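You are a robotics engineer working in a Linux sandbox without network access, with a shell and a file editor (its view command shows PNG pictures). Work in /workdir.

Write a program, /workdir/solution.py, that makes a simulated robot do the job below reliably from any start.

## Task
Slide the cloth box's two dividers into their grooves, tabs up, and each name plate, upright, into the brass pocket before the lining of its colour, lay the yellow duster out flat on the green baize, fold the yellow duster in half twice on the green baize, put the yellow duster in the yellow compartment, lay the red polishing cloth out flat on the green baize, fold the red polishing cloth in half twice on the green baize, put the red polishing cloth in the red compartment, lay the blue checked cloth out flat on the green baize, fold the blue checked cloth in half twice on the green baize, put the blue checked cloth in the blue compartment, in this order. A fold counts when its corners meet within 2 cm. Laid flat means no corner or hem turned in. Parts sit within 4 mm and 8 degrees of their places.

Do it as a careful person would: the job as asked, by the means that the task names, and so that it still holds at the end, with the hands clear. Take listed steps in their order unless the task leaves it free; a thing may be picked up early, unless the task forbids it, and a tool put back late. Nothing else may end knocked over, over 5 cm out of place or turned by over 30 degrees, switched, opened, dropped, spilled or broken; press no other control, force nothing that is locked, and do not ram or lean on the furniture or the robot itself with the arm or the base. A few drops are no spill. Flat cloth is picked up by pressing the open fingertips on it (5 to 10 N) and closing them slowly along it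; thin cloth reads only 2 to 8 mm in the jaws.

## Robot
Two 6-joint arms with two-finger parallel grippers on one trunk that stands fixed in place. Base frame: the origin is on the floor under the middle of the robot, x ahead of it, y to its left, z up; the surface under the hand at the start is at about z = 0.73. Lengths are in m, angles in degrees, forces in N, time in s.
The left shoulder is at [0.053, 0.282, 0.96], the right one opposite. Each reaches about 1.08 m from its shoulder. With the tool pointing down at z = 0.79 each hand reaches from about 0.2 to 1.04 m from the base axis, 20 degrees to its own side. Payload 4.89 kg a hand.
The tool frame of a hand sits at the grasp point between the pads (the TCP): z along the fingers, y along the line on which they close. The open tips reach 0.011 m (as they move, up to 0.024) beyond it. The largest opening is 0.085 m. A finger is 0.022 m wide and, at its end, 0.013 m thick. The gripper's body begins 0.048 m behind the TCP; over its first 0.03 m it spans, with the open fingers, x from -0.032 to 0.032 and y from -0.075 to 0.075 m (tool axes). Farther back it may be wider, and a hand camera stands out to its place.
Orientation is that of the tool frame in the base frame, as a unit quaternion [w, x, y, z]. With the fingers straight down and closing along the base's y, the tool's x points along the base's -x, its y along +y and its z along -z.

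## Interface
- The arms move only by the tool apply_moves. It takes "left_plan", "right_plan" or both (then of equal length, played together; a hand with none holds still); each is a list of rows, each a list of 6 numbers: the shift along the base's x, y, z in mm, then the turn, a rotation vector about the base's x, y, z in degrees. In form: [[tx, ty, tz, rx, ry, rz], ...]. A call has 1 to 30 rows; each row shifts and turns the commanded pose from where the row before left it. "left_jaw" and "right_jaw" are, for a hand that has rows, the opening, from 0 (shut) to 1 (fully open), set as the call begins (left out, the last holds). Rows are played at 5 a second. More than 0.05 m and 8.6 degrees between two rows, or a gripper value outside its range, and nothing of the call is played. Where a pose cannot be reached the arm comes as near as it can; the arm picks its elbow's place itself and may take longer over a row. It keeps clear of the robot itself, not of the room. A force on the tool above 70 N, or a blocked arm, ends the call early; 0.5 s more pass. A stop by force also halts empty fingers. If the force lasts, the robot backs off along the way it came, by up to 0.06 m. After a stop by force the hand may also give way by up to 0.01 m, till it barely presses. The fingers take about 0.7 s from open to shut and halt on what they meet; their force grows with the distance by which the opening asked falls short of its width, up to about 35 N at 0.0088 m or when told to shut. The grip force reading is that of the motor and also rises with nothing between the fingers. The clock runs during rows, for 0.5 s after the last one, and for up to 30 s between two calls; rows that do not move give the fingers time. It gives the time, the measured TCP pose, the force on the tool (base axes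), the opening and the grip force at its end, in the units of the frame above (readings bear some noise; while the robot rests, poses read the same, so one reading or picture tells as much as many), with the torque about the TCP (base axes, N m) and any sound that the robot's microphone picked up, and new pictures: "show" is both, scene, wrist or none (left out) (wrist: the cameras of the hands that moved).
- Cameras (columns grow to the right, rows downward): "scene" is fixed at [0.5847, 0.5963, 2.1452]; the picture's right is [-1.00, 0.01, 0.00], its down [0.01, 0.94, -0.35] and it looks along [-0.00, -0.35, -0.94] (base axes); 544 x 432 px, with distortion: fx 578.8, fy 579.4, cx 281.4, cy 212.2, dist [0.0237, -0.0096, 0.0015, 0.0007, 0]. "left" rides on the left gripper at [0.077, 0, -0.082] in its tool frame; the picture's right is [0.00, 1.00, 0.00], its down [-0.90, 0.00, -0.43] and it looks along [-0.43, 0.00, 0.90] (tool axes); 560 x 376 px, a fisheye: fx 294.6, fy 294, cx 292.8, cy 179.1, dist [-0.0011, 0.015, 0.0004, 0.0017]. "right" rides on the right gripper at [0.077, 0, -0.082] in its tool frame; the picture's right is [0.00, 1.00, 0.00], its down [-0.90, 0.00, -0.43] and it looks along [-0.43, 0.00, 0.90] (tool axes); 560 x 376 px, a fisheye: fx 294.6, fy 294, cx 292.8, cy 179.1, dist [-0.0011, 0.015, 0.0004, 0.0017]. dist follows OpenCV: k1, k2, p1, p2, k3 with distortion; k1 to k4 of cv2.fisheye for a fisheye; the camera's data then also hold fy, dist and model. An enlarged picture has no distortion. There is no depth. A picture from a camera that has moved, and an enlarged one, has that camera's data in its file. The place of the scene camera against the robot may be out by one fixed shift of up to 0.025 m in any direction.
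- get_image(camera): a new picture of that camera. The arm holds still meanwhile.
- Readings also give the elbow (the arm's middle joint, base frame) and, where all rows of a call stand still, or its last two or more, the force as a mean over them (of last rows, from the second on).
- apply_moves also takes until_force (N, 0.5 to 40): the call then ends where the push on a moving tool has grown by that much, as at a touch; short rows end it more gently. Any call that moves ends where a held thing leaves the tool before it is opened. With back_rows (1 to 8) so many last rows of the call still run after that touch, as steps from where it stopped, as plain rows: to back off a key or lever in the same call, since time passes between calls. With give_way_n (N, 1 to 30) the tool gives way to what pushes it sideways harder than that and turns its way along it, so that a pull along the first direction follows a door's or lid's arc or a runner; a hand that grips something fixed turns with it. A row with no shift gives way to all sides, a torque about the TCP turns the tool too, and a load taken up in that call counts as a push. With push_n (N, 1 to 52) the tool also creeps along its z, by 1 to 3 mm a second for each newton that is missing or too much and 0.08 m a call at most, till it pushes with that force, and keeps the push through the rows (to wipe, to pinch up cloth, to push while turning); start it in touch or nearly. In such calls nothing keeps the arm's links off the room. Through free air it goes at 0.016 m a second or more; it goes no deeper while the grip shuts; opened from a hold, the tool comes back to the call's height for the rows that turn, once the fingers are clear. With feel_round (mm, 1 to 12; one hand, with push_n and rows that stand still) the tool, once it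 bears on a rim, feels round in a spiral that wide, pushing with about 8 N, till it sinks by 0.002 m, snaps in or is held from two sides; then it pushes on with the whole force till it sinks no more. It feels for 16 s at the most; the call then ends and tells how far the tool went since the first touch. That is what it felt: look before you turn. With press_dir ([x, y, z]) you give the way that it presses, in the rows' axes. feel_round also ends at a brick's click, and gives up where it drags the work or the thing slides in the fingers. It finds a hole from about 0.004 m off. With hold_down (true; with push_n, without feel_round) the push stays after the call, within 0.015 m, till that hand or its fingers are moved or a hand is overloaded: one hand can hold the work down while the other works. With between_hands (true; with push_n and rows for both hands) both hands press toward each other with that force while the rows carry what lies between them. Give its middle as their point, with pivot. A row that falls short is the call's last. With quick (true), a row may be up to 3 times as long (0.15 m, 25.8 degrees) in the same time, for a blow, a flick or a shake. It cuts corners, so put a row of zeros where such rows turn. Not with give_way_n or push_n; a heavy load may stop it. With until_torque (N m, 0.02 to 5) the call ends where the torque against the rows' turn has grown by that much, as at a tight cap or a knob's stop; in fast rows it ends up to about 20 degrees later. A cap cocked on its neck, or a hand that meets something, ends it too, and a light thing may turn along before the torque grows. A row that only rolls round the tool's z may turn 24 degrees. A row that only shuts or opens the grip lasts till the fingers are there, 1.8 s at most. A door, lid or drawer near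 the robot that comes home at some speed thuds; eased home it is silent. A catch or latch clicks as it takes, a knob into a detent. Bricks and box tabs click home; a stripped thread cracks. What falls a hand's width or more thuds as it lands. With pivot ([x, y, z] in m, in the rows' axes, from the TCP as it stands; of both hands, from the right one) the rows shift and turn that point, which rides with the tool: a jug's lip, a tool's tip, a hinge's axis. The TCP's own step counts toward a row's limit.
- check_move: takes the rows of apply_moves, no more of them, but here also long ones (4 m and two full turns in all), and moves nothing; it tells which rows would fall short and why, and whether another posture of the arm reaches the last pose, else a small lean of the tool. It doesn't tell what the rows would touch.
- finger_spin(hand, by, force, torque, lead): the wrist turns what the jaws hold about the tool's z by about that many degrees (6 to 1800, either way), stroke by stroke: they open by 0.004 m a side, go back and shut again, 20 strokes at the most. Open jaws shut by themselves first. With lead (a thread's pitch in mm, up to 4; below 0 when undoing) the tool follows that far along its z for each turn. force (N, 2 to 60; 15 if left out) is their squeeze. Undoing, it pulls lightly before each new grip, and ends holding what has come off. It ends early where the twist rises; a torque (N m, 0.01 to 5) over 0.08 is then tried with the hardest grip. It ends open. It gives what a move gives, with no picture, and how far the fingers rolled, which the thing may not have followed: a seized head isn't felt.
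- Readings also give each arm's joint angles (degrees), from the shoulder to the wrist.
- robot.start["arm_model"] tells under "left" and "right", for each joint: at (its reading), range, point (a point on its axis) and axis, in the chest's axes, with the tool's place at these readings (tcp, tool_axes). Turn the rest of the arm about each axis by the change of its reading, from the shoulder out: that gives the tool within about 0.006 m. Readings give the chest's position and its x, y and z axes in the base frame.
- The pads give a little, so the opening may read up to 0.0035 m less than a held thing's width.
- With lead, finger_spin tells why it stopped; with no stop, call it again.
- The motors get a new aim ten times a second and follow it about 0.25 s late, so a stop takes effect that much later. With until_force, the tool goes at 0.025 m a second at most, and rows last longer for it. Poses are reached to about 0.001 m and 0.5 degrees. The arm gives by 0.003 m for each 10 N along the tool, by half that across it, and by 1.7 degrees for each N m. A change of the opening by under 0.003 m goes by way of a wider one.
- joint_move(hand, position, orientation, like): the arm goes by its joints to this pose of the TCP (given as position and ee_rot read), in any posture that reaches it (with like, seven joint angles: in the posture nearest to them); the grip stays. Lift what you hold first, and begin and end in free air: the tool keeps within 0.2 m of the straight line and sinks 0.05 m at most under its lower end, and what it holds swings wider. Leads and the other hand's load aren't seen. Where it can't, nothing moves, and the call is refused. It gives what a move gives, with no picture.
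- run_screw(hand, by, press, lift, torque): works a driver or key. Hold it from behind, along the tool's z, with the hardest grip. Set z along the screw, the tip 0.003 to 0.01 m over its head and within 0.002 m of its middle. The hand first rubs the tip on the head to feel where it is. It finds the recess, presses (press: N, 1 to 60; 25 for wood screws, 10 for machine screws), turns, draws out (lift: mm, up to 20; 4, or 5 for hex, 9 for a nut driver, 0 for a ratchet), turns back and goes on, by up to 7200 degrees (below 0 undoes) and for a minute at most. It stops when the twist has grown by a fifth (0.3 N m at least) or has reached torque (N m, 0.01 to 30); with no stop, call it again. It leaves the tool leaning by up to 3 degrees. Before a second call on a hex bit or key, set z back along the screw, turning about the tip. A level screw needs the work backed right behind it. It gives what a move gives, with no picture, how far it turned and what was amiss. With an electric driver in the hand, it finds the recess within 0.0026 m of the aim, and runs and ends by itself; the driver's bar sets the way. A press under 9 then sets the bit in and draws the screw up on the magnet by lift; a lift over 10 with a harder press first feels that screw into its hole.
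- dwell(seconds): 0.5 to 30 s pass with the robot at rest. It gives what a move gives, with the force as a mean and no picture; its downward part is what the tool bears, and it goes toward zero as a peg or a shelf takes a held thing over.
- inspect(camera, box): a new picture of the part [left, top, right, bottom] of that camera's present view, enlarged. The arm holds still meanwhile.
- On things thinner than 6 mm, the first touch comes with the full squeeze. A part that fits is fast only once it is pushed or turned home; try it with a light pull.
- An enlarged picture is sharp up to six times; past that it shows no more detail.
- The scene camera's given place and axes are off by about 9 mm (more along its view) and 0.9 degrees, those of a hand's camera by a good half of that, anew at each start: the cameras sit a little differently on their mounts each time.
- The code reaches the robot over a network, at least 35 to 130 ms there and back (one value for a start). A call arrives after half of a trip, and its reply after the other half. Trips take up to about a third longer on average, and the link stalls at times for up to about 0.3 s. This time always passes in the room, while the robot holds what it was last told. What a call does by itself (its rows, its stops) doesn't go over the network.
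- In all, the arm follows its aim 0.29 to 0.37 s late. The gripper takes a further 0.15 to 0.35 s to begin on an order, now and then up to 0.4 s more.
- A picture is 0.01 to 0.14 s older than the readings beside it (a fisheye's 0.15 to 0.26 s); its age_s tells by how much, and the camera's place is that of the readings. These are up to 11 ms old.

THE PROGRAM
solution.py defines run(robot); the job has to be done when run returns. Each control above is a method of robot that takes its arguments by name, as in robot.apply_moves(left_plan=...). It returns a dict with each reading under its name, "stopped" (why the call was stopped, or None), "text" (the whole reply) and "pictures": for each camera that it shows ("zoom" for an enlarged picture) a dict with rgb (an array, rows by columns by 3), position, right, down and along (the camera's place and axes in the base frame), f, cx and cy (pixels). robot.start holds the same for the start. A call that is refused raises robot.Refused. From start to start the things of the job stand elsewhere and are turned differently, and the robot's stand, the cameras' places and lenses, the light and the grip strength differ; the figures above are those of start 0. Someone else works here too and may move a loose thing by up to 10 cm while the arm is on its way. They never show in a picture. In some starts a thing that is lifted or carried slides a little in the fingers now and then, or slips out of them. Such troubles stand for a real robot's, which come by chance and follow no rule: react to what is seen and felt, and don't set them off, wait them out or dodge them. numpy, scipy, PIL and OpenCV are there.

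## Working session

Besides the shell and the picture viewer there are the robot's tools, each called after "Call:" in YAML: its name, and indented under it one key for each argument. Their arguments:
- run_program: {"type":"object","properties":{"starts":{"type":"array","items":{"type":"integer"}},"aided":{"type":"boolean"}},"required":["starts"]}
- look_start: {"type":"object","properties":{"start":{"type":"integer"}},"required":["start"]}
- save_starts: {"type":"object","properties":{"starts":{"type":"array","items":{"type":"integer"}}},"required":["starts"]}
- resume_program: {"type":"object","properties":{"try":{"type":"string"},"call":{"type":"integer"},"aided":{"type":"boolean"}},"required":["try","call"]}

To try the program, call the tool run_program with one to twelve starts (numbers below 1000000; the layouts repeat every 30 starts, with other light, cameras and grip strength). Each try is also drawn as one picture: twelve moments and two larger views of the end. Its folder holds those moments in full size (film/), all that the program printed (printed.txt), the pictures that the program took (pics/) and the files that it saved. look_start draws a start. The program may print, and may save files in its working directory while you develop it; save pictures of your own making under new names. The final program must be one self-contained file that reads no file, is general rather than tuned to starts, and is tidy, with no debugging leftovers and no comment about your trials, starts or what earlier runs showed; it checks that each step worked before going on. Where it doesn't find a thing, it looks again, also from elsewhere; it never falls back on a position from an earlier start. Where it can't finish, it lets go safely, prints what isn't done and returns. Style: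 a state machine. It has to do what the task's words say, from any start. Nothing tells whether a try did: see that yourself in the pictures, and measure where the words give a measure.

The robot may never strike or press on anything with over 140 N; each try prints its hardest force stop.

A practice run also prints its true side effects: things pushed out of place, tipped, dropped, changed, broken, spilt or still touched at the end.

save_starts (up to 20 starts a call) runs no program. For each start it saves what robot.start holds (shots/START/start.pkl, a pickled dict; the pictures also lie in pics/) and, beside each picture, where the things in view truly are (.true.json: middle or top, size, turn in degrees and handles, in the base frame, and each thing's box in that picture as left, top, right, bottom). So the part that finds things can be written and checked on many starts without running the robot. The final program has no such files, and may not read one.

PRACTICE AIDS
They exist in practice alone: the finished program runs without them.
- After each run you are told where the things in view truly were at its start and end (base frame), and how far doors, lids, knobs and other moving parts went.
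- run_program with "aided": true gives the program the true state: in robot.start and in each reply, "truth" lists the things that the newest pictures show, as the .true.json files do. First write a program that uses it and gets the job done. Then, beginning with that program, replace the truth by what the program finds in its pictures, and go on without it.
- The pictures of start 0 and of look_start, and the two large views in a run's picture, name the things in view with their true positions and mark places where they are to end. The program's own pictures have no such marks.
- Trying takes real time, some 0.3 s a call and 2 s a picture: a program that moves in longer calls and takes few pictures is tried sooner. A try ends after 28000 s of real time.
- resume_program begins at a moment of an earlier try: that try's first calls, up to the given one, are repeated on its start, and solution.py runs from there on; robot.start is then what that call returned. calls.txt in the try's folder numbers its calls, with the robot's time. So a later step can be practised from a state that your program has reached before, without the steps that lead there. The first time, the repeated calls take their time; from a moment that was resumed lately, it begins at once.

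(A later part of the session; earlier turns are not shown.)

```bash
cd /workdir; cat src/g_cloth.py; cat src/h_fold.py
```

```text
# ---------------------------------------------------------------- a cloth

SIDE_LENGTH = 0.272
HEM_INSET = 0.008
END_INSET = 0.016
HEM_BEYOND_TIPS = 0.038
# A corner that falls short of a sharp one by more than this is turned in.
BLUNTEST = 0.0068
# The fingertips' way as they turn a strip's end over: the share of the way, their height and their lean.
TURNING = ((0.07, 0.03, 0), (0.26, 0.07, -12), (0.5, 0.088, -28), (0.79, 0.066, -40), (0.96, 0.026, -40), (1, 0.012, -40))
# The fingertips' way as they lift a folded cloth (into it, up) and as they lay it down (from the compartment's middle, up).
LIFTING = ((0.02, 0.05), (0.07, 0.13), (0.08, 0.22))
LAYING = ((-0.058, 0.22), (-0.058, 0.135), (-0.08, 0.106), (-0.045, 0.08), (-0.003, 0.038), (0.009, 0.017), (0.026, 0.015))
LEAVING = ((0.045, 0.04), (0.03, 0.1), (-0.04, 0.14))
# A folded cloth is carried this far off its middle, toward the side where its layers are loose.
OFF_MIDDLE = 0.015

Hold = namedtuple("Hold", "kind a b inward")


def squareness(corner):
    """How much a bend of the outline looks like one of the cloth's own corners, from 0 to 1."""
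    shortest = min(length for _, length in corner.legs)
    return float(np.exp(-((corner.angle - 92) / 20) ** 2 - (corner.blunt / 0.015) ** 2) * min(1, shortest / 0.05))


def on_hem(kind, a, b, inward):
    """The hold of a hem by its two ends."""
    way = unit(b - a)
    inward = across(way) * np.sign(across(way) @ inward)
    return Hold(kind, a + END_INSET * way + HEM_INSET * inward, b - END_INSET * way + HEM_INSET * inward, inward)


def holds(outline, rng):
    """Ways to take hold of a cloth that is not yet flat, each with how promising it is."""
    for p, q in combinations(outline.corners, 2):
        way, length = unit(q.tip - p.tip), np.linalg.norm(q.tip - p.tip)
        (u, _), (p_in, _) = sorted(p.legs, key=lambda leg: -leg[0] @ way)
        (v, _), (q_in, _) = sorted(q.legs, key=lambda leg: leg[0] @ way)
        straight = min(u @ way, -v @ way) > np.cos(np.radians(18)) and p_in @ q_in > 0
        score = min(squareness(p), squareness(q)) * np.exp(-((length - SIDE_LENGTH + 0.004) / 0.018) ** 2)
        if straight and score > 0.15:
            hold = on_hem("hem", p.tip, q.tip, p_in + q_in)
            yield 3 + score + 0.3 * hold.inward[0] + rng.uniform(0, 0.15), hold
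    for p, q in sides(outline.quadrilateral()) if outline.area > 0.045 else ():
        ends = [outline.corner_near(point, 0.02) for point in (p, q)]
        score = sum(squareness(end) for end in ends if end) / 2 + rng.uniform(0, 0.3)
        if 0.21 < np.linalg.norm(q - p) < 0.3:
            yield 1.3 + score, on_hem("side", p, q, outline.middle - p)
    for corner in outline.corners:
        for (u, run), (v, other) in (corner.legs, corner.legs[::-1]):
            if run > 0.12 and squareness(corner) > 0.1:
                score = squareness(corner) * rng.uniform(0.3, 0.6) + 6 * min(run, 0.22) + 4 * min(other, 0.15) - 0.6
                yield score, on_hem("leg", corner.tip, corner.tip + u * min(run, rng.uniform(0.2, 0.25)), v)
    for angle in rng.uniform(0, 180, 6):
        reach = outline.points @ toward(angle)
        a, b = (p + 0.018 * unit(outline.middle - p) for p in outline.points[[np.argmin(reach), np.argmax(reach)]])
        yield 0.65 + np.linalg.norm(a - b), Hold("span", a, b, None)


def holds_at_flaw(outline, rng):
    """Ways to take a nearly flat cloth by a hem that has a knot or a pucker, so that this gets pulled taut."""
    tips = outline.squared()[0]
    flaw = outline.points[np.argmax(outline.straying(tips))]
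    for p, q in sides(tips):
        hold = on_hem("flaw", outline.within(p), outline.within(q), outline.middle - p)
        outward = unit(p - q) * rng.uniform(0, 0.01)
        if abs((flaw - p) @ hold.inward) < 0.04:
            yield 5 + rng.uniform(0, 1), hold._replace(a=hold.a + outward, b=hold.b - outward)


class Cloth:
    """One cloth, and the moves that lay it out."""

    def __init__(self, name, colour, body, table, box):
        self.name, self.colour, self.body, self.table, self.box = name, colour, body, table, box
        self.pair = Pair(body, table)
        self.rng = np.random.default_rng(0)
        self.middle = self.loose_corner = None
        self.tried = []
        self.nearly_flat = 0
        self.missed = False

    def outline(self, views, plan):
        allowed = ~self.box.lining(self.colour, plan)
        return Outline(patch_of(self.colour, views, plan, [self.table.visible(view, plan) & allowed for view in views]), plan)

    def spot(self, views):
        """Search the table for it in these views."""
        low, high = self.table.bounds
        try:
            outline = self.outline(views, Plan(low - 0.03, high + 0.03, self.table.level + 0.01, 0.003))
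            self.middle = outline.middle if outline.area > 0.0015 else None
        except Astray:
            self.middle = None

    def find(self):
        """Its outline from near; if it is not where it was last seen, search the table and look again."""
        for ahead in (0.0, 0.15, -0.06, None):
            if self.middle is not None:
                views = self.table.close_views(at(self.middle, self.table.level), 0.35, 0.14)
                with suppress(Astray):
                    outline = self.outline(views, Plan(self.middle - 0.22, self.middle + 0.22, self.table.level + 0.008, 0.001))
                    if outline.area > (0.004 if ahead == 0 else 0.0012):
                        return outline
            if ahead is not None:
                self.spot(self.table.overview(ahead))
        raise Trouble(f"the {self.name} was not found")

    def look(self, height=0.002):
        """Its outline on the baize, and the views of both hands that show it."""
        middle = self.table.middle
        self.pair.to_lookout()
        views = [self.body.look(hand) for hand in HANDS]
        if not self.box.fit(views):
            self.box.locate()
            self.pair.to_lookout()
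        outline = self.outline(views, Plan(middle - (0.22, 0.27), middle + (0.22, 0.27), self.table.level + height, 0.001))
        self.middle = outline.middle
        if outline.area < 0.004 or outline.cut_off(views):
            raise Astray(f"the {self.name} is not on the baize")
        return outline, views

    def is_open(self, outline):
        """Whether it lies on the baize at its full size, but perhaps for a small corner."""
        tips, missing = outline.squared()
        return (outline.area > 0.0704 - 1.5 * missing.max() ** 2 and missing.max() < 0.032
                and min(np.linalg.norm(a - b) for a, b in sides(tips)) > SIDE_LENGTH - 0.011
                and outline.straying(tips).max() < max(0.011, missing.max())
                and np.all(np.abs(tips - self.table.middle) < np.array(BAIZE_HALF) + 0.013))

    def is_flat(self, outline):
        """Whether no corner or hem is turned in; counts the looks in a row at which it was nearly so."""
        tips, missing = outline.squared()  #DBG
        dbg("open?", round(outline.area, 4), np.array([np.linalg.norm(a - b) for a, b in sides(tips)]), missing, round(outline.straying(tips).max(), 4), (np.abs(tips - self.table.middle) - BAIZE_HALF).max(0))  #DBG
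        flat = self.is_open(outline) and outline.squared()[1].max() < BLUNTEST
        self.nearly_flat = self.nearly_flat + 1 if outline.area > 0.0655 and not flat else 0
        return flat

    def smooth(self, outline):
        """Unroll a corner that is turned in, if that is the thing to do and there is room; tells whether it was.

        The corner is drawn inward and stroked out again. A large one is first rubbed inward, which loosens the roll;
        at the second go the stroking finger comes down on the roll itself.
        """
        tip, missing = max(zip(*outline.squared()), key=lambda corner: corner[1])
        stubborn = self.nearly_flat > 2 and 0.012 < missing < 0.04
        if not (stubborn or self.is_open(outline)) or self.tried[-2:] == ["corner"] * 2:
            return False
        way, again = unit(np.sign(tip - self.middle)), self.tried[-1:] == ["corner"]
        if again and missing > 0.01:
            far, openings = missing + 0.038, (0.022, missing + 0.04)
        else:
            far = min(2 * missing + 0.055, 0.085)
            openings = 0.032, 0.008, far - 0.005
        single = handiest(self.body, self.table, tip - way * far, way, openings[-1])
        if not single:
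            return False
        dbg_outline("ear", outline, [tip], "ear")  #DBG
        dbg("ear", outline.squared()[1], again)  #DBG
        self.tried.append("corner")
        roll = tip - way * (missing + 0.008)
        if again != (missing > 0.01) and single.tips(roll, 0.002):
            single.touch(roll)
            self.body.drag({single.hand: -way * min(missing + 0.01, 0.03)})
        single.stroke(tip - way * far, *openings)
        return True

    def ends(self, outline):
        """Places to pinch a heap at, as (point, way into it); those farthest from its middle tend to come first.

        A folded cloth is best taken by the corner of its top layer alone, since it then falls open.
        """
        picks = {int(np.argmax(outline.points @ toward(angle))) for angle in range(0, 360, 20)}
        ends = sorted(outline.points[list(picks)],
                      key=lambda p: -np.linalg.norm(p - outline.middle) * self.rng.uniform(0.85, 1.15))
        ends = [(p, 0.022) for p in ends]
        if self.loose_corner is not None and outline.gap(self.loose_corner) < 0.04:
            ends = [(self.loose_corner, inset) for inset in (0.042, 0.055)] + ends
        self.loose_corner = None
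        places = [(p + inset * unit(outline.middle - p), unit(outline.middle - p)) for p, inset in ends]
        places += [(outline.middle, toward(angle)) for angle in (0, 90)]
        return [(point, way) for point, way in places
                if all(self.table.supports([point - way * PINCH / 2, point + way * PINCH / 2], 0.003))]

    def catch(self, outline):
        """Pinch a heap by an end with one hand; gives the hand."""
        body, table = self.body, self.table
        for point, inward in self.ends(outline):
            options = []
            for hand, quarter in product(HANDS, (90, -90)):
                single = Single(body, table, hand, inward, quarter)
                poses = [single.tips(point, height, 2, PINCH) for height in (0.1, 0.025, 0.01)]
                options.append((single.awkwardness(poses) - 60 * SIDE[hand] * (point[1] - table.middle[1] / 2), hand, poses))
            cost, hand, poses = min(options, key=lambda option: option[0])
            if cost == np.inf:
                continue
            dbg_outline("heap", outline, [point])  #DBG
            table.bring(hand, poses[0], PINCH, onward=[Pose(table.at(0, -0.18 * SIDE[hand]))])
            body.travel({hand: poses[1:2]}, step=0.03)
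            body.shift({hand: -0.032 * UP}, step=0.005, until_force=4)
            body.press([hand])
            body.sweep({hand: -inward}, PINCH, 0)
            body.shift({hand: 0.06 * UP})
            if not body.loaded(hand):
                raise Trouble("the heap was not caught")
            return hand
        raise Trouble("there is no room to take hold of the heap")

    def trail(self, hand):
        """Let the cloth hang from one hand, and trail it across the baize."""
        body, table, side = self.body, self.table, SIDE[hand]
        here = body.pose(hand)
        table.make_way(hand, Pose(table.at(0, -0.18 * side)))
        marks = [table.at(-0.02, 0.19 * side, 0.39), table.at(-0.02, 0.17 * side, 0.3),
                 table.at(-0.02, -0.08 * side, 0.07), table.at(-0.02, -0.15 * side, 0.04)]
        path = [body.stance(hand, at(here.p, table.level + 0.39), body.arms[hand].yaw(here))]
        body.travel({hand: path + [body.stance(hand, mark) for mark in marks]})
        body.stay([hand], 1, jaw=0.02)
        body.shift({hand: [0, -0.03 * side, 0]})
        body.shift({hand: 0.08 * UP})

    def put_down(self):
        """Free the hands; if one has the cloth up in the air, it lays it on the baize first."""
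        body, level = self.body, self.table.level
        holding = [hand for hand in HANDS if body.loaded(hand) and body.pose(hand).p[2] > level + 0.12][:1]
        others = [hand for hand in HANDS if hand not in holding]
        body.stay(others, 1, jaw=0.03)
        for hand in others:
            body.follow({hand: [self.table.raised(hand, body.pose(hand))]})
        self.table.untangle()
        for hand in holding:
            self.trail(hand)

    def hanging(self, stand):
        slack = max(stand.span - 0.02, 0.09)
        return [stand.moved(height=0.06), stand.moved(height=0.2, span=slack),
                Stand(self.table.middle[0] - 0.11, self.table.middle[1], 0.29, 90, slack)]

    def spread(self, outline):
        """Make one attempt to lay the cloth flat, by the most promising hold that the hands can take."""
        def promise(entry):
            score, hold = entry
            return score - (0.8 if outline.area < 0.06 else 0.1) * self.tried[-3:].count(hold.kind) ** 2 / 2

        promising = [entry for entry in holds(outline, self.rng) if promise(entry) > -1 and outline.area > 0.016]
        if self.nearly_flat > 3 and "flaw" not in self.tried[-2:]:
            promising += holds_at_flaw(outline, self.rng)
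        for _, hold in sorted(promising, key=promise, reverse=True):
            for stand in sorted((Stand.on(hold.a, hold.b), Stand.on(hold.b, hold.a)), key=lambda s: abs(s.angle - 90)):
                if self.missed and hold.inward is not None:
                    stand = stand._replace(tilt=3 * np.sign(hold.inward @ stand.front))
                if self.pair.prepare(stand, self.hanging(stand)):
                    dbg_outline(self.colour, outline, [hold.a, hold.b], hold.kind)  #DBG
                    dbg("hold", hold.kind, np.array(stand), self.missed)  #DBG
                    self.tried.append(hold.kind)
                    return self.lay(hold, stand)
        self.tried.append("heap")
        return self.trail(self.catch(outline))

    def landing(self, span, whole_hem):
        """The farthest stand at which a held edge can be let go, with room left to iron it or to take it again."""
        pair, (x, y) = self.pair, self.table.middle
        for far in np.arange(0.106 if whole_hem else 0.09, 0, -0.003):
            end = Stand(x + far, y, 0.01, 90, span)
            if whole_hem:
                roomy = far < 0.078 or pair.ironing(end, toward(0), 0.023)[1]
            else:
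                roomy = far < 0.05 or pair.plan([end.moved((0.025, 0), height=0)], [PINCH])
            if roomy and pair.plan([end], [LOOSE + SPARE / 2]):
                break
        return end

    def lay(self, hold, stand):
        """Pinch at a stand, let the cloth hang taut between the hands, and trail it down on the baize."""
        pair = self.pair
        scooping, self.missed = self.missed, True
        pair.pinch(stand, hold.inward if scooping else None)
        *lift, hang = self.hanging(stand)
        pair.move(lift, step=0.05)
        self.missed = False
        pair.leans = None
        pair.move([hang], step=0.05, rest=2)
        span = max(pair.stretch(), stand.span) - 0.006
        dbg("taut", stand.span, span)  #DBG
        whole_hem = hold.kind != "span" and 0.21 < span < 0.265
        end = self.landing(span, whole_hem)
        back = self.table.near - 0.02 if whole_hem else self.table.middle[0] - 0.155
        pair.move([end._replace(x=back, height=0.28), end._replace(x=back, height=0.235),
                   end.moved((-0.065, 0), height=0.04), end], step=0.04)
        pair.let_go(end, toward(0))
        if whole_hem:
            pair.iron(end, toward(0))
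# ---------------------------------------------------------------- folding and stowing

def is_packet(whole, top):
    """Whether a cloth's outline and its top layer are those of one that is folded twice."""
    return np.all(np.abs(np.array(whole.size()) - SIDE_LENGTH / 2) < 0.026) and top.area > 0.0125


class Folder:
    """Folds a cloth that lies flat, keeping track of its four corners, and puts it in the box."""

    def __init__(self, cloth, flat):
        self.cloth, self.body, self.table, self.pair = cloth, cloth.body, cloth.table, cloth.pair
        near_right, far_right, far_left, near_left = flat.squared()[0]
        self.lower = np.array([far_left, far_right])
        self.upper = np.array([near_left, near_right])
        self.whole = flat
        self.way = self.end = self.mending = None
        self.hand = self.empty = self.open_corner = None

    def examine(self):
        """Look at the folded cloth; gives its top layer."""
        self.whole, views = self.cloth.look(0.004)
        frame = [at(point, self.table.level) for point in self.whole.frame()]
        return top_layer([self.body.zoom(view, frame) for view in views], self.cloth.colour, self.whole)

    def fold_once(self):
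        """Take the near hem by its ends, and turn it over onto the far one."""
        pair = self.pair
        hold = on_hem("hem", *self.upper, self.lower[0] - self.upper[0])
        goal = on_hem("hem", *self.lower, -hold.inward)
        stand, way = Stand.on(hold.a, hold.b), -goal.inward
        end = Stand.on(goal.a, goal.b).moved(-way * (HEM_BEYOND_TIPS - HEM_INSET), height=0.01, span=stand.span)
        arc = [stand.toward(end, share).moved(height=height)
               for share, height in ((0.25, 0.04), (0.5, 0.085), (0.73, 0.07), (0.93, 0.025))] + [end]
        if not pair.prepare(stand, arc):
            raise Trouble("the first fold is out of the hands' reach")
        dbg("fold one", way, np.array(stand), np.array(end), pair.leans)  #DBG
        pair.pinch(stand, hold.inward)
        pair.move(arc, step=0.025, rest=1)
        pair.let_go(end, way)
        pair.iron(end, way)

    def first_gap(self):
        """How far apart the corners are that the first fold should bring together."""
        top = self.examine()
        self.upper = top.own_corners()[[2, 1]]
        self.lower = np.array([self.whole.within(corner) for corner in self.lower])
        gap = max(scatter(corners) for corners in zip(self.upper, self.lower, self.whole.quadrilateral()[[2, 1]]))
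        width, length = self.whole.size()
        dbg("GAP1", round(gap, 4), (self.upper - self.lower).ravel(), top.squared()[1][[2, 1]], round(width, 4), round(length, 4))  #DBG
        dbg_outline("strip", top, [*self.upper, *self.lower], f"{gap * 1000:.0f}")  #DBG
        neat = abs(width - SIDE_LENGTH / 2) < 0.022 and abs(length - SIDE_LENGTH) < 0.025 and top.area > 0.028
        return gap if neat else np.inf

    def match_first(self):
        """Slide the upper corners onto the lower ones."""
        for inset in (0.024, 0.04, 0.06, 0.08):
            if self.pair.drag(self.upper - [[inset, 0.022], [inset, -0.022]], self.lower - self.upper - [0.002, 0]):
                break

    def fold_twice(self):
        """Take one end of the strip by its middle, and turn it over onto the other end."""
        ends = sorted(self.whole.ends(), key=lambda point: -point[1])
        options = []
        for index, hand, quarter in product((0, 1), HANDS, (90, -90)):
            near, far = ends[1 - index], ends[index]
            single = Single(self.body, self.table, hand, unit(far - near), quarter)
            start, end = near + single.way * STRIP_BITE.depth, far - single.way * STRIP_BITE.depth
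            arc = [single.tips(start + share * (end - start), height, lean) for share, height, lean in TURNING]
            cost = single.awkwardness(single.over_edge(near, STRIP_BITE) + arc) - 3 * SIDE[hand] * single.way[1]
            options.append((cost, single, index, near, end, arc))
        cost, single, self.end, near, end, arc = min(options, key=lambda option: option[0])
        if cost == np.inf:
            raise Trouble("the second fold is out of the hands' reach")
        dbg("fold two", single.hand, single.way, single.quarter, cost)  #DBG
        self.way = single.way
        single.scoop(near, STRIP_BITE)
        self.body.travel({single.hand: arc}, step=0.025, rest=1)
        single.let_go()
        single.stroke(end - 0.018 * single.way, 0, 0.048)

    def four_corners(self, top):
        """The corners of the twice folded cloth, from its top layer down.

        Those of the lower half are where they were last seen, unless one of them shows elsewhere.
        """
        uppermost, outermost = top.own_corners()[2 - self.end], self.whole.quadrilateral()[2 - self.end]
        under = (self.upper - self.lower)[1 - self.end]
        turned = np.array([uppermost, self.whole.within(uppermost + under - 2 * (under @ self.way) * self.way)])
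        lying = np.array([self.whole.within(corners[self.end]) for corners in (self.upper, self.lower)])
        if np.linalg.norm(turned - outermost, axis=1).min() > 0.007:
            lying += min(outermost - lying, key=np.linalg.norm)
        return np.vstack([turned, lying])

    def second_gap(self):
        """How far apart the four corners are; notes the top layer's corner and the shift that would mend that."""
        top = self.examine()
        corners = self.four_corners(top)
        gap = scatter([*corners, self.whole.quadrilateral()[2 - self.end]])
        dbg("GAP2", round(gap, 4), (corners[:3] - corners[3]).ravel(), top.squared()[1][2 - self.end], np.array(self.whole.size()), top.area)  #DBG
        dbg_outline("packet", top, corners, f"{gap * 1000:.0f}")  #DBG
        self.cloth.loose_corner, self.mending = corners[0], corners[2:].mean(axis=0) - corners[:2].mean(axis=0)
        return gap if is_packet(self.whole, top) else np.inf

    def match_second(self):
        """Slide the upper half onto the lower one."""
        point = self.cloth.loose_corner + unit(self.whole.middle - self.cloth.loose_corner) * 0.04
        single = handiest(self.body, self.table, point, self.way)
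        if single:
            single.touch(point)
            self.body.drag({single.hand: self.mending})

    def carrying(self):
        """The hand that takes the folded cloth by its last fold, where it does, its ways up and down into the
        compartment, and the way in which the cloth's four corners will then lie from its middle."""
        place = self.cloth.box.compartment(self.cloth.colour)
        way, loose_side = place.r[:2, 1] * np.sign(place.r[0, 1]), np.sign(across(self.way)[0])
        hinge = self.whole.edge_middles(self.way, self.whole.frame().mean(axis=0))[0] + OFF_MIDDLE * loose_side * across(self.way)
        options = []
        for hand, quarter, flip in product(HANDS, (90, -90), (-1, 1)):
            taker = Single(self.body, self.table, hand, self.way, quarter)
            layer, aside = Single(self.body, self.table, hand, way, flip * quarter), flip * loose_side * across(way)
            up = [taker.tips(hinge + self.way * (PACKET_BITE.depth + far), height) for far, height in LIFTING]
            for lean in range(0, 49, 8):
                down = [layer.tips(place.p[:2] + way * far + OFF_MIDDLE * aside, height, lean, LOOSE)
                        for far, height in LAYING + LEAVING]
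                if all(down):
                    cost = taker.awkwardness(taker.over_edge(hinge, PACKET_BITE) + up + down) + lean + 10 * flip
                    options.append((cost, taker, hinge, up, down, aside - way))
                    break
        cost, *best = min(options, key=lambda option: option[0], default=[np.inf])
        if cost == np.inf:
            raise Trouble(f"no hand can take the {self.cloth.name} to its compartment")
        dbg("carry", best[0].hand, best[0].quarter, cost, swing_and_twist(best[3][-1].r), best[4])  #DBG
        return best

    def view_into_box(self):
        """An enlargement of the compartment, from over it."""
        body, box, hand = self.body, self.cloth.box, self.hand
        for _ in range(2):
            self.table.bring(hand, body.viewpoint(hand, box.compartment(self.cloth.colour).p, 0.26, 0, 8), WIDEST, rest=2)
            view = body.look(hand)
            if box.fit([view]):
                return body.zoom(view, box.compartment(self.cloth.colour)(rectangle(0.09, 0.09, 0.02)), 0.03)
            box.locate()
        raise Trouble(f"the {self.cloth.colour} compartment was not made out")

    def stow(self):
        """Let the folded cloth hang from its last fold, and lay it down in its compartment."""
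        body = self.body
        taker, _, up, down, _ = self.carrying()
        self.hand = taker.hand
        self.table.make_way(self.hand, *up, *down)
        self.empty = self.view_into_box()
        taker, hinge, up, down, self.open_corner = self.carrying()
        hand = taker.hand
        self.table.make_way(hand, *down)
        taker.scoop(hinge, PACKET_BITE)
        body.travel({hand: up}, step=0.03)
        body.travel({hand: down[:1]}, step=0.035, rest=2)
        body.travel({hand: down[1:3]}, step=0.02)
        body.travel({hand: down[3:len(LAYING)]}, step=0.01, until_force=10)
        body.stay([hand], 1, jaw=LOOSE)
        body.travel({hand: down[len(LAYING):]}, step=0.02)

    def stowed_gap(self):
        """How far the top layer's corner is from those under it, as the cloth lies in its compartment."""
        view, colour = self.view_into_box(), self.cloth.colour
        place = self.cloth.box.compartment(colour)
        plan = Plan(place.p[:2] - 0.125, place.p[:2] + 0.125, place.p[2] + 0.004, 0.001)
        now, before = (cv2.GaussianBlur(seen.colours(plan.points), (0, 0), 1) for seen in (view, self.empty))
        gain = np.max((now + 4) / (before + 4), axis=-1)
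        wood = np.float32(coloured(before, "mahogany") & coloured(now, "mahogany"))
        light = cv2.GaussianBlur(gain * wood, (0, 0), 25) / (cv2.GaussianBlur(wood, (0, 0), 25) + 1e-9)
        floor, label = (plan.region(place(rectangle(*half))) for half in ((0.084, 0.0875), (0.0525, 0.056)))
        mask = coloured(now, colour) & floor & ((gain > 1.09 * light) | label)
        _S["picture"] = now * (0.6 + 0.4 * mask[..., None])  #DBG
        dbg("STOWED", colour, place.p, place.yaw)  #DBG
        patch = biggest_patch(morph(morph(mask, cv2.MORPH_OPEN, 3), cv2.MORPH_CLOSE, 7))
        self.whole = Outline(morph(morph(patch, cv2.MORPH_CLOSE, 21), cv2.MORPH_OPEN, 9), plan)
        dbg_outline("stowed", self.whole)  #DBG
        return self.corner_gap(top_layer([view], colour, self.whole))

    def corner_gap(self, top):
        """How far apart the top layer's corner is from those that show under it or peep out beside it."""
        upper, lower = (max(corners, key=lambda corner: corner @ self.open_corner)
                        for corners in (top.own_corners(), self.whole.quadrilateral()))
        peeping = [point for aside in (-25, 25) for point in self.whole.peaks(toward(heading(upper - top.middle) + aside))
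                   if np.linalg.norm(point - upper) < 0.085]
        self.cloth.loose_corner, corners = upper, [upper, lower, *peeping]
        _S["corners"] = corners  #DBG
        dbg("GAP3", round(scatter(corners), 4), upper - lower, np.array(self.whole.size()), top.area)  #DBG
        dbg_outline("boxed", top, corners, f"{scatter(corners) * 1000:.0f}")  #DBG
        return scatter(corners) if is_packet(self.whole, top) else np.inf
```

```bash
cd /workdir; cat src/f_pair.py; grep -n "def coloured" -B22 -A32 src/a_geometry.py
```

```text
# ---------------------------------------------------------------- both hands on a cloth

LEANS = sorted(product(range(-30, 50, 10), repeat=2), key=lambda leans: leans[0] ** 2 + leans[1] ** 2)
LOOSE = 0.018
SPARE = 0.008
PINCH = 0.044


class Stand(namedtuple("Stand", "x y height angle span tilt", defaults=[0.0])):
    """A place of the two hands side by side, their fingers closing across the line between them.

    x, y is the middle between the fingertips, height their height over the table, angle the
    heading from the right to the left, and tilt how far the fingers point to the pair's front.
    """

    @staticmethod
    def on(left, right, height=0.0):
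        return Stand(*(left + right)[:2] / 2, height, 90 + wrap(heading(left - right) - 90),
                     np.linalg.norm((left - right)[:2]))

    @property
    def middle(self):
        return np.array([self.x, self.y])

    @property
    def front(self):
        return toward(self.angle - 90)

    def point(self, hand):
        return self.middle + toward(self.angle) * SIDE[hand] * self.span / 2

    def moved(self, by=(0.0, 0.0), **changes):
        return self._replace(x=self.x + by[0], y=self.y + by[1], **changes)

    def toward(self, other, share):
        return Stand(*(np.array(self) + share * (np.array(other) - self)))


class Pair:
    """The two hands working together on the table."""

    def __init__(self, body, table):
        self.body, self.table = body, table
        self.leans = None

    def present(self):
        left, right = (self.body.pose(hand)([0, 0, tip_reach(0)]) for hand in HANDS)
        return Stand.on(left, right, (left[2] + right[2]) / 2 - self.table.level)

    def hand_at(self, hand, stand, lean, opening):
        """A hand's pose at a stand, leaning so far outward; off the table it tilts as need be."""
        inward = stand.angle - (180 if hand == "left" else 0)
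        point = at(stand.point(hand), self.table.level + stand.height)
        for more in (0,) if stand.height < 0.002 else (0, 12, -12, 24, -24, 36, -36):
            r = turn(at(-toward(stand.angle), 0) * (stand.tilt + more)) @ pointing(inward, lean, inward)
            pose = tips_at(point, r, opening)
            if self.body.reaches(hand, pose) and (stand.height > 0.1 or self.body.room(pose, opening) > 0.004):
                return pose
        return None

    def unbroken(self, hand, poses):
        """Whether the wrist can go from each of these poses to the next without turning the long way round."""
        return np.all(np.abs(np.diff([self.body.arms[hand].yaw(pose) for pose in poses])) < 150)

    def plan(self, stands, openings, leans=None):
        """The least leans with which both hands can take these stands, and their poses there; or None."""
        known = {}

        def path(hand, lean):
            if (hand, lean) not in known:
                poses = list(takewhile(bool, (self.hand_at(hand, s, lean, w) for s, w in zip(stands, openings))))
                known[hand, lean] = poses if len(poses) == len(stands) and self.unbroken(hand, poses) else None
            return known[hand, lean]

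        for left, right in ([leans] if leans else []) + LEANS:
            if path("left", left) and path("right", right):
                paths = {"left": path("left", left), "right": path("right", right)}
                if all(self.body.clearance(dict(zip(HANDS, poses))) > 0.003 for poses in zip(*paths.values())):
                    return (left, right), paths
        return None

    def route(self, stands, opening=0.0, start=None, leans=None):
        """The leans and paths that take the hands from start through these stands, or None."""
        marks = []
        for last, stand in zip([start or self.present(), *stands], stands):
            count = int(abs(stand.angle - last.angle) // 30) + 1
            marks += [last.toward(stand, (k + 1) / count) for k in range(count)]
        planned = self.plan(marks, [opening] * len(marks), leans)
        if planned:
            return planned
        paths = {hand: [] for hand in HANDS}
        for mark in marks:
            planned = self.plan([mark], [opening], leans if mark.height < 0.07 else None)
            if planned is None:
                return None
            for hand in HANDS:
                paths[hand] += planned[1][hand]
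        return (planned[0], paths) if all(self.unbroken(hand, paths[hand]) for hand in HANDS) else None

    def on_table(self, stand):
        """The stand and opening for a pinch in which no finger comes down beyond the table's near edge."""
        inward = stand.front * np.sign(stand.front[0])
        beyond = self.table.near + 0.004 - min(stand.point(hand)[0] for hand in HANDS) + inward[0] * PINCH / 2
        narrowing = np.clip(beyond / max(inward[0], 0.3), 0, PINCH / 2)
        return stand.moved(inward * narrowing / 2), PINCH - narrowing

    def prepare(self, stand, onward):
        """Choose leans for a pinch at a stand; tells whether the hands can get there and go on from it."""
        stand, opening = self.on_table(stand)
        planned = abs(stand.angle - 90) < 115 and opening > 0.027 and self.plan([stand, stand], [opening, 0])
        route = planned and self.route([stand.moved(height=0.09), stand, *onward], leans=planned[0])
        if route and self.body.passable({hand: [pose.shifted([0, -0.006 * SIDE[hand], 0]) for pose in path]
                                         for hand, path in route[1].items()}):
            self.leans = planned[0]
            return True
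        return False

    def move(self, stands, opening=0.0, brisk=False, **how):
        """Go through stands, keeping the present leans where that can be done."""
        route = self.route(stands, opening, leans=self.leans)
        if route is None:
            raise Trouble("the two hands cannot go that way together")
        self.leans, paths = route
        (self.body.hurry if brisk else self.body.travel)(paths, **how)

    def to_lookout(self):
        """Bring the empty hands over the baize, each camera over its half."""
        here, there = self.present(), Stand(*self.table.middle, 0.27, 90, 0.19)
        wide = {hand: WIDEST for hand in HANDS}
        route = here.span < 0.4 and self.route([here.moved(height=max(here.height, 0.11)), there])
        if route and self.body.passable(route[1]):
            self.body.hurry(route[1], jaws=wide, rest=2)
        else:
            self.table.send({hand: path[0] for hand, path in self.plan([there], [0])[1].items()}, jaws=wide, rest=2)
        self.leans = None

    def pinch(self, stand, inward=None):
        """Pinch at a stand. Given the way into the cloth, the inner fingers pin it and the outer ones scoop."""
        (stand, opening), leans = self.on_table(stand), self.leans
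        self.move([stand.moved(height=0.09)], opening, brisk=True, jaws={hand: opening for hand in HANDS}, rest=1)
        self.leans = leans
        self.move([stand.moved(height=0.02), stand.moved(height=0.0005)], opening, step=0.025)
        if inward is None:
            self.body.pinch(HANDS)
        else:
            self.body.press(HANDS)
            self.body.sweep({hand: -inward for hand in HANDS}, opening, 0)
        if not all(self.body.loaded(hand) for hand in HANDS):
            raise Trouble("the cloth was not caught by both hands")

    def stretch(self):
        """Draw the hands apart until the cloth is taut; gives their span."""
        if self.body.shift({hand: [0, 0.1 * SIDE[hand], 0] for hand in HANDS}, step=0.005, until_force=2):
            raise Trouble("the cloth did not come taut between the hands")
        return self.present().span

    def let_go(self, stand, way):
        """Ease the fingers open, and draw them off so that what they held falls that way."""
        self.body.stay(HANDS, 1, jaw=LOOSE)
        offs = [stand.moved(way * far, height=stand.height + 0.025) for far in (0.03, 0.02, 0.01, 0.0)]
        roomy = (off for off in offs if self.plan([stand.toward(off, 0.5), off], [LOOSE + SPARE] * 2))
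        self.move([next(roomy, offs[-1])], LOOSE, step=0.013)

    def ironing(self, stand, way, width):
        """The stand from which to iron a hem that was laid down at another, and the plan for a stroke so wide."""
        start = stand.moved(-0.014 * way, height=0.0005, tilt=0.0)
        return start, self.plan([start, start.moved(way * width / 2)], [0, width], self.leans)

    def iron(self, stand, way):
        """Pin the cloth with the rear fingers, and stroke the front ones out over its hem as far as there is room."""
        for width in (0.034, 0.028, 0.023, 0.017, 0.011):
            start, planned = self.ironing(stand, way, width)
            if planned:
                self.leans = planned[0]
                self.move([start.moved(height=0.035)], jaws={hand: 0 for hand in HANDS}, rest=1)
                self.move([start], step=0.015)
                self.body.press(HANDS)
                self.body.sweep({hand: way for hand in HANDS}, 0, width)
                self.body.shift({hand: 0.04 * UP for hand in HANDS})
                return

    def drag(self, points, shifts):
        """Slide the uppermost cloth at a left and a right point by these shifts; tells whether that was in reach."""
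        start, end = Stand.on(*points), Stand.on(*points + shifts)
        planned = self.plan([start, end], [0, 0])
        if not planned:
            return False
        self.move([start.moved(height=0.09)], brisk=True, jaws={hand: 0 for hand in HANDS}, rest=1)
        self.leans = planned[0]
        self.move([start.moved(height=0.02), start.moved(height=0.002)], step=0.025)
        self.body.drag(dict(zip(HANDS, shifts)))
        return True


# ---------------------------------------------------------------- one hand on a cloth

# How an edge is taken: how far in, with what opening, of how many layers, and the thickest grip that is not a wad.
Bite = namedtuple("Bite", "depth opening layers thickest")
STRIP_BITE = Bite(0.032, 0.044, 2, 0.0072)
PACKET_BITE = Bite(0.046, 0.058, 3, 0.009)


class Single:
    """One hand working on the table, its fingers closing along a given way."""

    def __init__(self, body, table, hand, way, quarter):
        """quarter is the hand's yaw counted from the way, 90 or -90."""
        self.body, self.table, self.hand = body, table, hand
        self.way, self.quarter = way, quarter

    def tips(self, point, height, lean=0.0, opening=0.0):
        """The pose with the fingertips over a point, pointing along the way by lean; None if it cannot be taken."""
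        for roll in (0, 10, -10, 20, -20, 30, -30):
            r = turn(at(self.way, 0) * roll) @ pointing(heading(self.way) + self.quarter, lean, heading(self.way))
            pose = tips_at(at(point, self.table.level + height), r, opening)
            if self.body.reaches(self.hand, pose) and self.body.room(pose, opening) > 0.003:
                return pose
        return None

    def awkwardness(self, poses):
        """How far the poses lean and turn the wrist; infinite if they cannot be taken one after the other."""
        if not all(poses):
            return np.inf
        arm = self.body.arms[self.hand]
        yaws = np.array([arm.yaw(pose) - arm.heading(pose) for pose in poses])
        if np.any(np.abs(np.diff(yaws)) > 170):
            return np.inf
        return np.mean([abs(pose.r[2, 0]) for pose in poses]) * 200 + np.abs(yaws).max() / 10

    def over_edge(self, edge, bite):
        """The poses that bring the open fingers down on an edge that the way leads into, the outer one on the table."""
        return [self.tips(edge + self.way * (bite.depth - bite.opening / 2), height,
                          straddling(bite.layers, bite.opening), bite.opening) for height in (0.1, 0.025, 0.001)]

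    def scoop(self, edge, bite):
        """Pin the cloth with the inner finger, and scoop all layers of its edge up against it with the outer one.

        A thick grip is a wad that leaves some layers loose: that is stroked out, and the edge is taken a little off.
        """
        body, hand = self.body, self.hand
        self.table.bring(hand, self.over_edge(edge, bite)[0], bite.opening, rest=1)
        for aside in (0.0, 0.007, -0.007):
            down = self.over_edge(edge + across(self.way) * aside + self.way * aside / 2, bite)[1:]
            if not all(down):
                break
            body.travel({hand: down}, step=0.025)
            body.press([hand])
            body.sweep({hand: -self.way}, bite.opening, 0, bite.layers)
            dbg("grip", "scoop", body.opening(hand))  #DBG
            if body.loaded(hand) and body.opening(hand) < bite.thickest:
                return
            body.sweep({hand: -self.way}, 0, bite.opening, bite.layers)
            body.shift({hand: 0.025 * UP})
        raise Trouble("the cloth's edge was not caught")

    def let_go(self):
        self.body.stay([self.hand], 1, jaw=0.022)
        self.body.shift({self.hand: at(self.way * 0.036, 0.022)}, step=0.013)

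    def touch(self, point, opening=0.0):
        """Bear down with one fingertip at a point, and the other one that far on along the way."""
        body, hand = self.body, self.hand
        above, *down = (self.tips(point + self.way * opening / 2, height, 0, opening) for height in (0.035, 0.015, 0.002))
        if not (above and all(down)):
            raise Trouble("the hand cannot come down on that part of the cloth")
        if body.is_at(hand, above, 0.09, 50):
            body.travel({hand: [above]}, jaws={hand: opening}, rest=1)
        else:
            self.table.bring(hand, above, opening, rest=1)
        body.travel({hand: down}, step=0.02)
        body.press([hand])

    def stroke(self, point, *openings):
        """Pin the cloth at a point with one finger, and stroke along the way with the other, from opening to opening."""
        self.touch(point, openings[0])
        for first, last in zip(openings, openings[1:]):
            self.body.sweep({self.hand: self.way}, first, last)
        self.body.shift({self.hand: 0.04 * UP})


def handiest(body, table, point, way, opening=0.0):
    """The hand, and its turn, that works most easily at a point with its fingers closing along a way; or None."""
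    def cost(single):
        poses = [single.tips(point + way * opening * share, height, 0, opening * 2 * share)
                 for share, height in ((0, 0.1), (0, 0.002), (0.25, 0.002), (0.5, 0.002), (0.5, 0.04))]
        return single.awkwardness(poses) - 60 * SIDE[single.hand] * (point[1] - table.middle[1] / 2)

    best = min((Single(body, table, hand, way, quarter) for hand, quarter in product(HANDS, (90, -90))), key=cost)
    return best if cost(best) < np.inf else None
242-    def place(self, pixels):
243-        return self.low + np.asarray(pixels, float)[..., ::-1] * self.cell
244-
245-    def pixel(self, points):
246-        return ((np.asarray(points, float)[..., :2] - self.low) / self.cell)[..., ::-1]
247-
248-    def region(self, polygon):
249-        mask = np.zeros(self.shape, np.uint8)
250-        cv2.fillPoly(mask, [np.round(self.pixel(polygon) * 16).astype(np.int32)], 1, shift=4)
251-        return mask > 0
252-
253-
254-def hue_saturation_value(rgb):
255-    hsv = cv2.cvtColor(np.ascontiguousarray(rgb, np.float32).reshape(-1, 1, 3) / 255, cv2.COLOR_RGB2HSV)
256-    return [hsv[..., k].reshape(rgb.shape[:-1]) for k in range(3)]
257-
258-
259-# Middle of the hue, its spread, and the least saturation.
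260-HUES = {"green": (143, 38, 0.26), "yellow": (45, 12, 0.58), "red": (356, 11, 0.50),
261-        "blue": (221, 22, 0.22), "oak": (34, 10, 0.24), "mahogany": (14, 11, 0.22)}
262-
263-
264:def coloured(rgb, colour):
265-    """Which of the samples have the named colour; "pale" is the table top or a label."""
266-    hue, saturation, value = hue_saturation_value(rgb)
267-    if colour == "pale":
268-        return (saturation < 0.33) & (value > 0.27)
269-    middle, spread, least = HUES[colour]
270-    return (np.abs(wrap(hue - middle)) < spread) & (saturation > least) & (value > 0.08)
271-
272-
273-def biggest_patch(mask):
274-    count, labels, stats, _ = cv2.connectedComponentsWithStats(mask.astype(np.uint8))
275-    if count < 2:
276-        return np.zeros(mask.shape, bool)
277-    return labels == 1 + np.argmax(stats[1:, cv2.CC_STAT_AREA])
278-
279-
280-def without_specks(mask, least):
281-    _, labels, stats, _ = cv2.connectedComponentsWithStats(mask.astype(np.uint8))
282-    return (labels > 0) & (stats[labels, cv2.CC_STAT_AREA] >= least)
283-
284-
285-def morph(mask, how, size):
286-    disc = cv2.getStructuringElement(cv2.MORPH_ELLIPSE, (size, size))
287-    return cv2.morphologyEx(mask.astype(np.uint8), how, disc) > 0
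288-
289-
290-Edge = namedtuple("Edge", "a b test hull", defaults=[None])
291-Fit = namedtuple("Fit", "numbers place found expected")
292-
293-
294-def between(left, right):
295-    """An edge test for two named colours."""
296-    return lambda a, b: coloured(a, left) & coloured(b, right)
```

```bash
cd /workdir; cat exp/common.py exp/dj.py exp/e23.py exp/e28.py; cat dev/boxmove.py; grep -n "def room" -A34 src/b_robot.py; grep -n "HAND_SHAPE\|def hand_points\|def hand_shape" -A14 src/b_robot.py | head -60
```

```text
import pickle, os
def setup(robot):
    if 'arm_model' not in robot.start or 'left_position' not in robot.start:
        st=pickle.load(open(f'/workdir/shots/{start_number()}/start.pkl','rb'))
        r=robot.apply_moves(left_plan=[[0]*6])
        r['arm_model']=st['arm_model']; r['chest position']=st['chest position']; robot.start=r
    body=Body(robot); table=Table(body)
    f=f'/workdir/dev/cal/s{start_number()}.pkl'
    if os.path.exists(f):
        m,g,table.middle,table.level,table.near=pickle.load(open(f,'rb')); body.mounts.update(m); body.gains.update(g); body.wall=table.near+TABLE_DEPTH-0.01
    else:
        table.survey(); dbg_save(f,(body.mounts,body.gains,table.middle,table.level,table.near))
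    return body,table
import pickle, os, traceback
class DevJob(Job):
    cap=800; rigid=True; cloth=True; rotate=True; drops=0.0; skip=12; order=None
    def survey(self):
        body,table=self.body,self.table; S=start_number(); f=f'/workdir/dev/cal/s{S}.pkl'; real=table.survey
        def cached():
            if os.path.exists(f):
                m,g,table.middle,table.level,table.near=pickle.load(open(f,'rb')); body.mounts.update(m); body.gains.update(g); body.wall=table.near+TABLE_DEPTH-0.01
            else:
                real(); dbg_save(f,(body.mounts,body.gains,table.middle,table.level,table.near))
        table.survey=cached; state=Job.survey(self); dbg('cloths',[c.middle for c in self.cloths])
        parts=self.to_do[:5] if self.rigid else []
        if self.order: parts=[parts[k] for k in self.order]
        k=(S+S//3)%3 if self.rotate else 0
        self.to_do=parts+(self.cloths[k:]+self.cloths[:k] if self.cloth else [])
        if self.drops: self.arm_drops(S)
        return state
    def arm_drops(self,S):
        body=self.body; real=body.play; rng=np.random.default_rng(S+SEED); st={'due':None,'n':{}}
        def play(rows,jaws=None,**o):
            f=self.fitter
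            if not (f and f.is_held()):
                st['due']=None; return real(rows,jaws,**o)
            t=body.readings['t']; name=f.part.name
            if st['due'] is None:
                p=self.drops if name not in st['n'] else 0.0
                st['n'][name]=1; st['due']=t+rng.uniform(1.5,12 if 'divider' in name else 26) if rng.random()<p else 1e9
            n=max(len(r) for r in rows.values()); k=int((st['due']-t)/0.2)
            if k>=n+3 or jaws or 'until_force' in o and k>0 and f.lift()<0.03: return real(rows,jaws,**o)
            if k>0: real({h:list(r)[:k] for h,r in rows.items()},jaws,**o)
            dbg('DROP',name,(body.pose(f.hand)*(f.tool or f.grasp.tool).inverse())(f.part.middle)-self.table.at(0,0))
            st['due']=None; real({f.hand:[np.zeros(6)]*2},{f.hand:min(f.grasp.width+0.014,0.085)}); real({f.hand:[np.zeros(6)]},{f.hand:0})
            return False
        body.play=play
    def run(self):
        state=State.SURVEY
        while state is not State.DONE and self.body.readings['t']<self.cap:
            dbg("STATE", state.name, self.to_do and self.thing.name)
            try: state=getattr(self,state.name.lower())()
            except (Trouble,self.body.robot.Refused) as e: state=self.after_trouble(state,e)
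            except (ValueError,TypeError,LookupError,AttributeError,NameError,cv2.error) as e:
                dbg('BUG',traceback.format_exc()); self.setbacks+=5; state=self.after_trouble(state,e)
            if self.to_do and isinstance(self.thing,Part) and (self.setbacks>self.skip or self.searches>self.skip):
                dbg('SKIP',self.thing.name)
                if self.fitter and self.fitter.is_held():
                    h=self.fitter.hand; self.table.bring(h,self.body.stance(h,self.table.at(0.3,-0.4 if h=='right' else 0.45,0.12))); self.body.stay([h],1,jaw=0.085)
                state=self.finished()
SEED=100
def run(robot):
    j=DevJob(robot); j.rotate=False; j.cap=1900; j.skip=30
    j.run()
SEED=100
KINDS={'B':(0.046,0),'D':(0.06,0),'C':(0.046,0.015),'O':(0.032,0.025)}
class LayJob(DevJob):
    def stow(self):
        f,body,table,c=self.folder,self.body,self.table,self.thing; way=toward(0); into=f.way; hand='left'
        sg=np.sign(across(into)[0]); spot=table.at(-0.035,0.315); n=0; c.tried=[]
        while body.readings['t']<self.cap and n<6:
            kind=self.kinds[self.k%len(self.kinds)]; self.k+=1; n+=1
            depth,off=KINDS[kind]; bite=Bite(depth,depth+0.012,3,0.0072 if depth<0.04 else 0.0095); side=sg*across(-way); s=(depth-0.046)/0.014
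            laying=np.array(LAYING+LEAVING[:2])+s*np.array([(0,0),(0,-0.01),(0.001,-0.012),(-0.005,-0.012),(-0.011,-0.004),(-0.013,0),(-0.014,0),(-0.005,0),(0,0)])
            hinge=f.whole.edge_middles(into,f.whole.frame().mean(axis=0))[0]+off*sg*across(into); opts=[]
            for q in (90,-90):
                t=Single(body,table,hand,into,q); l=Single(body,table,hand,way,-q,-0.006)
                up=[t.tips(hinge+into*(depth+far),h) for far,h in LIFTING]; down=[l.tips(spot[:2]+way*far+side*off,h,16,LOOSE) for far,h in laying]
                opts.append((t.awkwardness(t.over_edge(hinge,bite)+up+down),t,up,down,q))
            cost,t,up,down,q=min(opts,key=lambda o:o[0])
            if cost==np.inf:
                dbg('NOWAY',kind); continue
            dbg('TRY',kind,n)
            table.make_way(hand,*down); t.scoop(hinge,bite); grip=body.opening(hand)
            body.travel({hand:up},step=0.03); body.travel({hand:down[:1]},step=0.035,rest=2)
            body.travel({hand:down[1:3]},step=0.02)
            body.travel({hand:down[3:7]},step=0.01,until_force=10); body.stay([hand],1,jaw=LOOSE); body.travel({hand:down[7:]},step=0.02)
            body.hurry({hand:[body.viewpoint(hand,spot,0.27,-q,10)]},jaws={hand:WIDEST},rest=2)
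            v=body.zoom(body.look(hand),rectangle(0.1,0.1,table.level,spot[:2]))
            f.whole=c.outline([v],Plan(spot[:2]-0.12,spot[:2]+0.12,table.level+0.004,0.001)); c.middle=f.whole.middle
            f.open_corner=side-way; _S['corners']=[]
            try: gap=f.corner_gap(top_layer([v],c.colour,f.whole))
            except (Astray,ValueError): gap=np.inf
            plan=Plan(f.whole.middle-0.095,f.whole.middle+0.095,table.level+0.004,0.0008)
            im=np.ascontiguousarray(np.uint8(np.clip(v.colours(plan.points)*1.15,0,255)))
            for p in _S['corners']: cv2.circle(im,tuple(int(x) for x in plan.pixel(p)),3,(255,0,255),1)
            im=im[::-1,::-1,::-1]
            cv2.imwrite(f'dbg/lay_{kind}_{n}_{self.k:03d}_{grip*1000:.1f}_{min(gap,0.099)*1000:.0f}.jpg',im if side[1]<0 else im[:,::-1])
            dbg('CARRIED',kind,n,round(grip,4),round(gap,4),np.array(f.whole.size()),round(f.whole.area,4))
            if gap>0.02: break
            into=min((unit(b-a) for a,b in sides(f.whole.frame())),key=lambda w:w@way)
        return State.FETCH
    def fallback_from(self,state,trouble):
        return State.FETCH if state is State.STOW else DevJob.fallback_from(self,state,trouble)
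def run(robot):
    S=start_number()
    j=LayJob(robot); j.kinds=['BDCO','CBOD','DOBC','OCDB'][S%4]; j.k=S//4; j.rigid=False; j.rotate=False; j.cap=950
    j.run()
import sys,re,glob,numpy as np
for d in sorted(glob.glob(f'/workdir/runs/{sys.argv[1]}_start*')):
    L=open(d+'/log.txt').read().split('\n'); last=None; since=[]; out=[]
    for l in L:
        m=re.search(r"\[c(\d+).*fit cloth box True \[(.*?)\]",l)
        if m:
            n=np.array(m.group(2).split(),float)
            if np.hypot(*n[:2])>3.5 and last: out.append(f"c{last}-{m.group(1)} {np.round(n[:2]).astype(int)} {'/'.join(since)}")
            last=m.group(1); since=[]
        elif 'fit cloth box False' in l: since.append('lost')
        elif '] hold ' in l: since.append(l.split()[4])
        elif 'STATE' in l and l.split()[4] not in('SPREAD','NEXT'): since.append(l.split()[4])
        elif 'GAP' in l: since.append('gap')
    print(d.split('start')[1],'; '.join(out))
171:    def room(self, pose, opening, without=()):
172-        """The gap round a hand at this pose."""
173-        return self.gap(pose(hand_points(opening)), without)
174-
175-    def outward(self, hand, point):
176-        return heading(np.asarray(point)[:2] - self.arms[hand].base[:2])
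177-
178-    def play(self, rows, jaws=None, **options):
179-        """Play rows for one hand or both; tells whether they ran to their end."""
180-        count = max(len(r) for r in rows.values())
181-        rows = {hand: list(r) + [np.zeros(6)] * (count - len(r)) for hand, r in rows.items()}
182-        orders = {hand + "_jaw": float(np.clip(width / WIDEST, 0, 1)) for hand, width in (jaws or {}).items()}
183-        self.jaws.update(jaws or {})
184-        for first in range(0, count, 30):
185-            plans = {hand + "_plan": [[float(v) for v in row] for row in r[first:first + 30]]
186-                     for hand, r in rows.items()}
187-            self.readings = self.robot.apply_moves(**plans, **orders, **options)
188-            orders = {}
189-            dbg_call(self, plans, jaws, options)  #DBG
190-            if self.readings["stopped"]:
191-                return False
192-        return True
193-
194-    def rows_along(self, paths, step, swing):
195-        """Rows that lead each hand through its poses, the hands keeping step with each other."""
196-        rows = {hand: [] for hand in paths}
197-        last = {hand: self.pose(hand) for hand in paths}
198-        for goals in zip(*paths.values()):
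199-            goals = dict(zip(paths, goals))
200-            count = 1
201-            for hand, goal in goals.items():
202-                marks = self.arms[hand].between(last[hand], goal, 4)
203-                angle = 4.1 * max(np.linalg.norm(turn_between(a.r, b.r)) for a, b in zip(marks, marks[1:]))
204-                count = max(count, np.linalg.norm(goal.p - last[hand].p) / step, angle / swing)
205-            count = int(np.ceil(count))
19:def hand_points(opening):
20-    """Points on the outside of the fingers, the gripper's body and the camera, in the tool's frame."""
21-    tip, half = tip_reach(opening), opening / 2
22-    profile = np.array([[half, tip], [half + 0.013, tip], [half + 0.015, tip - 0.033],
23-                        [half + 0.036, tip - 0.052], [0.066 + 0.1 * opening, -0.075]])
24-    line = np.vstack([np.linspace(a, b, n, endpoint=False) for a, b, n in zip(profile, profile[1:], (2, 4, 3, 6))])
25-    fingers = [(x * (1 + 12 * (tip - z)), side * y, z) for x in (-0.011, 0, 0.011) for side in (-1, 1) for y, z in line]
26-    palm = product((-0.036, 0, 0.036), (-0.024, -0.008, 0.008, 0.024), (-0.049,))
27-    camera = product((0.055, 0.07, 0.085, 0.104), (-0.024, -0.008, 0.008, 0.024), (-0.07,))
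28-    return np.array([*fingers, *palm, *camera])
29-
30-
31-def tips_at(point, r, opening):
32-    """The pose that has the middle of the fingertips over point, and their lowest edge at its height."""
33-    lowest = 0.011 * abs(r[2, 0]) + (opening / 2 + 0.013) * abs(r[2, 1])
```

```bash
cd /workdir; python3 dev/boxmove.py 036 | cut -c1-200 | head -50; grep -n "" runs/036_start114/log.txt | awk -F: '$1>0' | grep -n "blue checked" | head -3; ls runs/036_start114/dbg | awk -F_ '$1>=440 && $1<=620' | tr '\n' ' '
```

```text
101 c198-217 [1 5] hem; c349-373 [0 5] hem; c399-419 [-1  8] hem
106 c543-557 [-1 -5] ; c711-728 [ 1 -4] FOLD_ONCE/CHECK_STRIP
109 
114 c280-298 [-1  4] FOLD_ONCE/CHECK_STRIP; c383-402 [-1  9] hem; c1363-1374 [-2 -3] 
116 
118 c629-648 [-1  5] hem; c1376-1395 [-1  4] hem; c1463-1481 [0 5] FOLD_ONCE/CHECK_STRIP; c1486-1506 [0 4] hem
119 c104-123 [-2 -3] RECOVER/LAY_DOWN/SEARCH; c305-325 [0 5] hem; c443-448 [ 3 -2] gap/STOW
91 c207-227 [0 5] hem; c227-247 [1 4] hem
93 c196-215 [0 4] hem
94 
97 c917-937 [ 2 -5] ; c1033-1053 [ 1 -4] ; c1411-1426 [-1 -4] 
99 
682:682:[c475 t735 r1499] STATE NEXT blue checked cloth
683:683:[c475 t735 r1499] STATE FETCH blue checked cloth
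702:702:[c492 t760 r1581] STATE SPREAD blue checked cloth
0445_029_packet.jpg 0454_030_packet.jpg 0475_031_stowed.jpg 0475_032_boxed.jpg 0479_033_heap.jpg 0495_034_blue.jpg 0508_035_blue.jpg 0520_036_blue.jpg 0532_037_blue.jpg 0540_038_blue.jpg 0553_039_blue.jpg 0566_040_heap.jpg 0582_041_blue.jpg 0594_042_blue.jpg 0607_043_blue.jpg 0620_044_blue.jpg 
```

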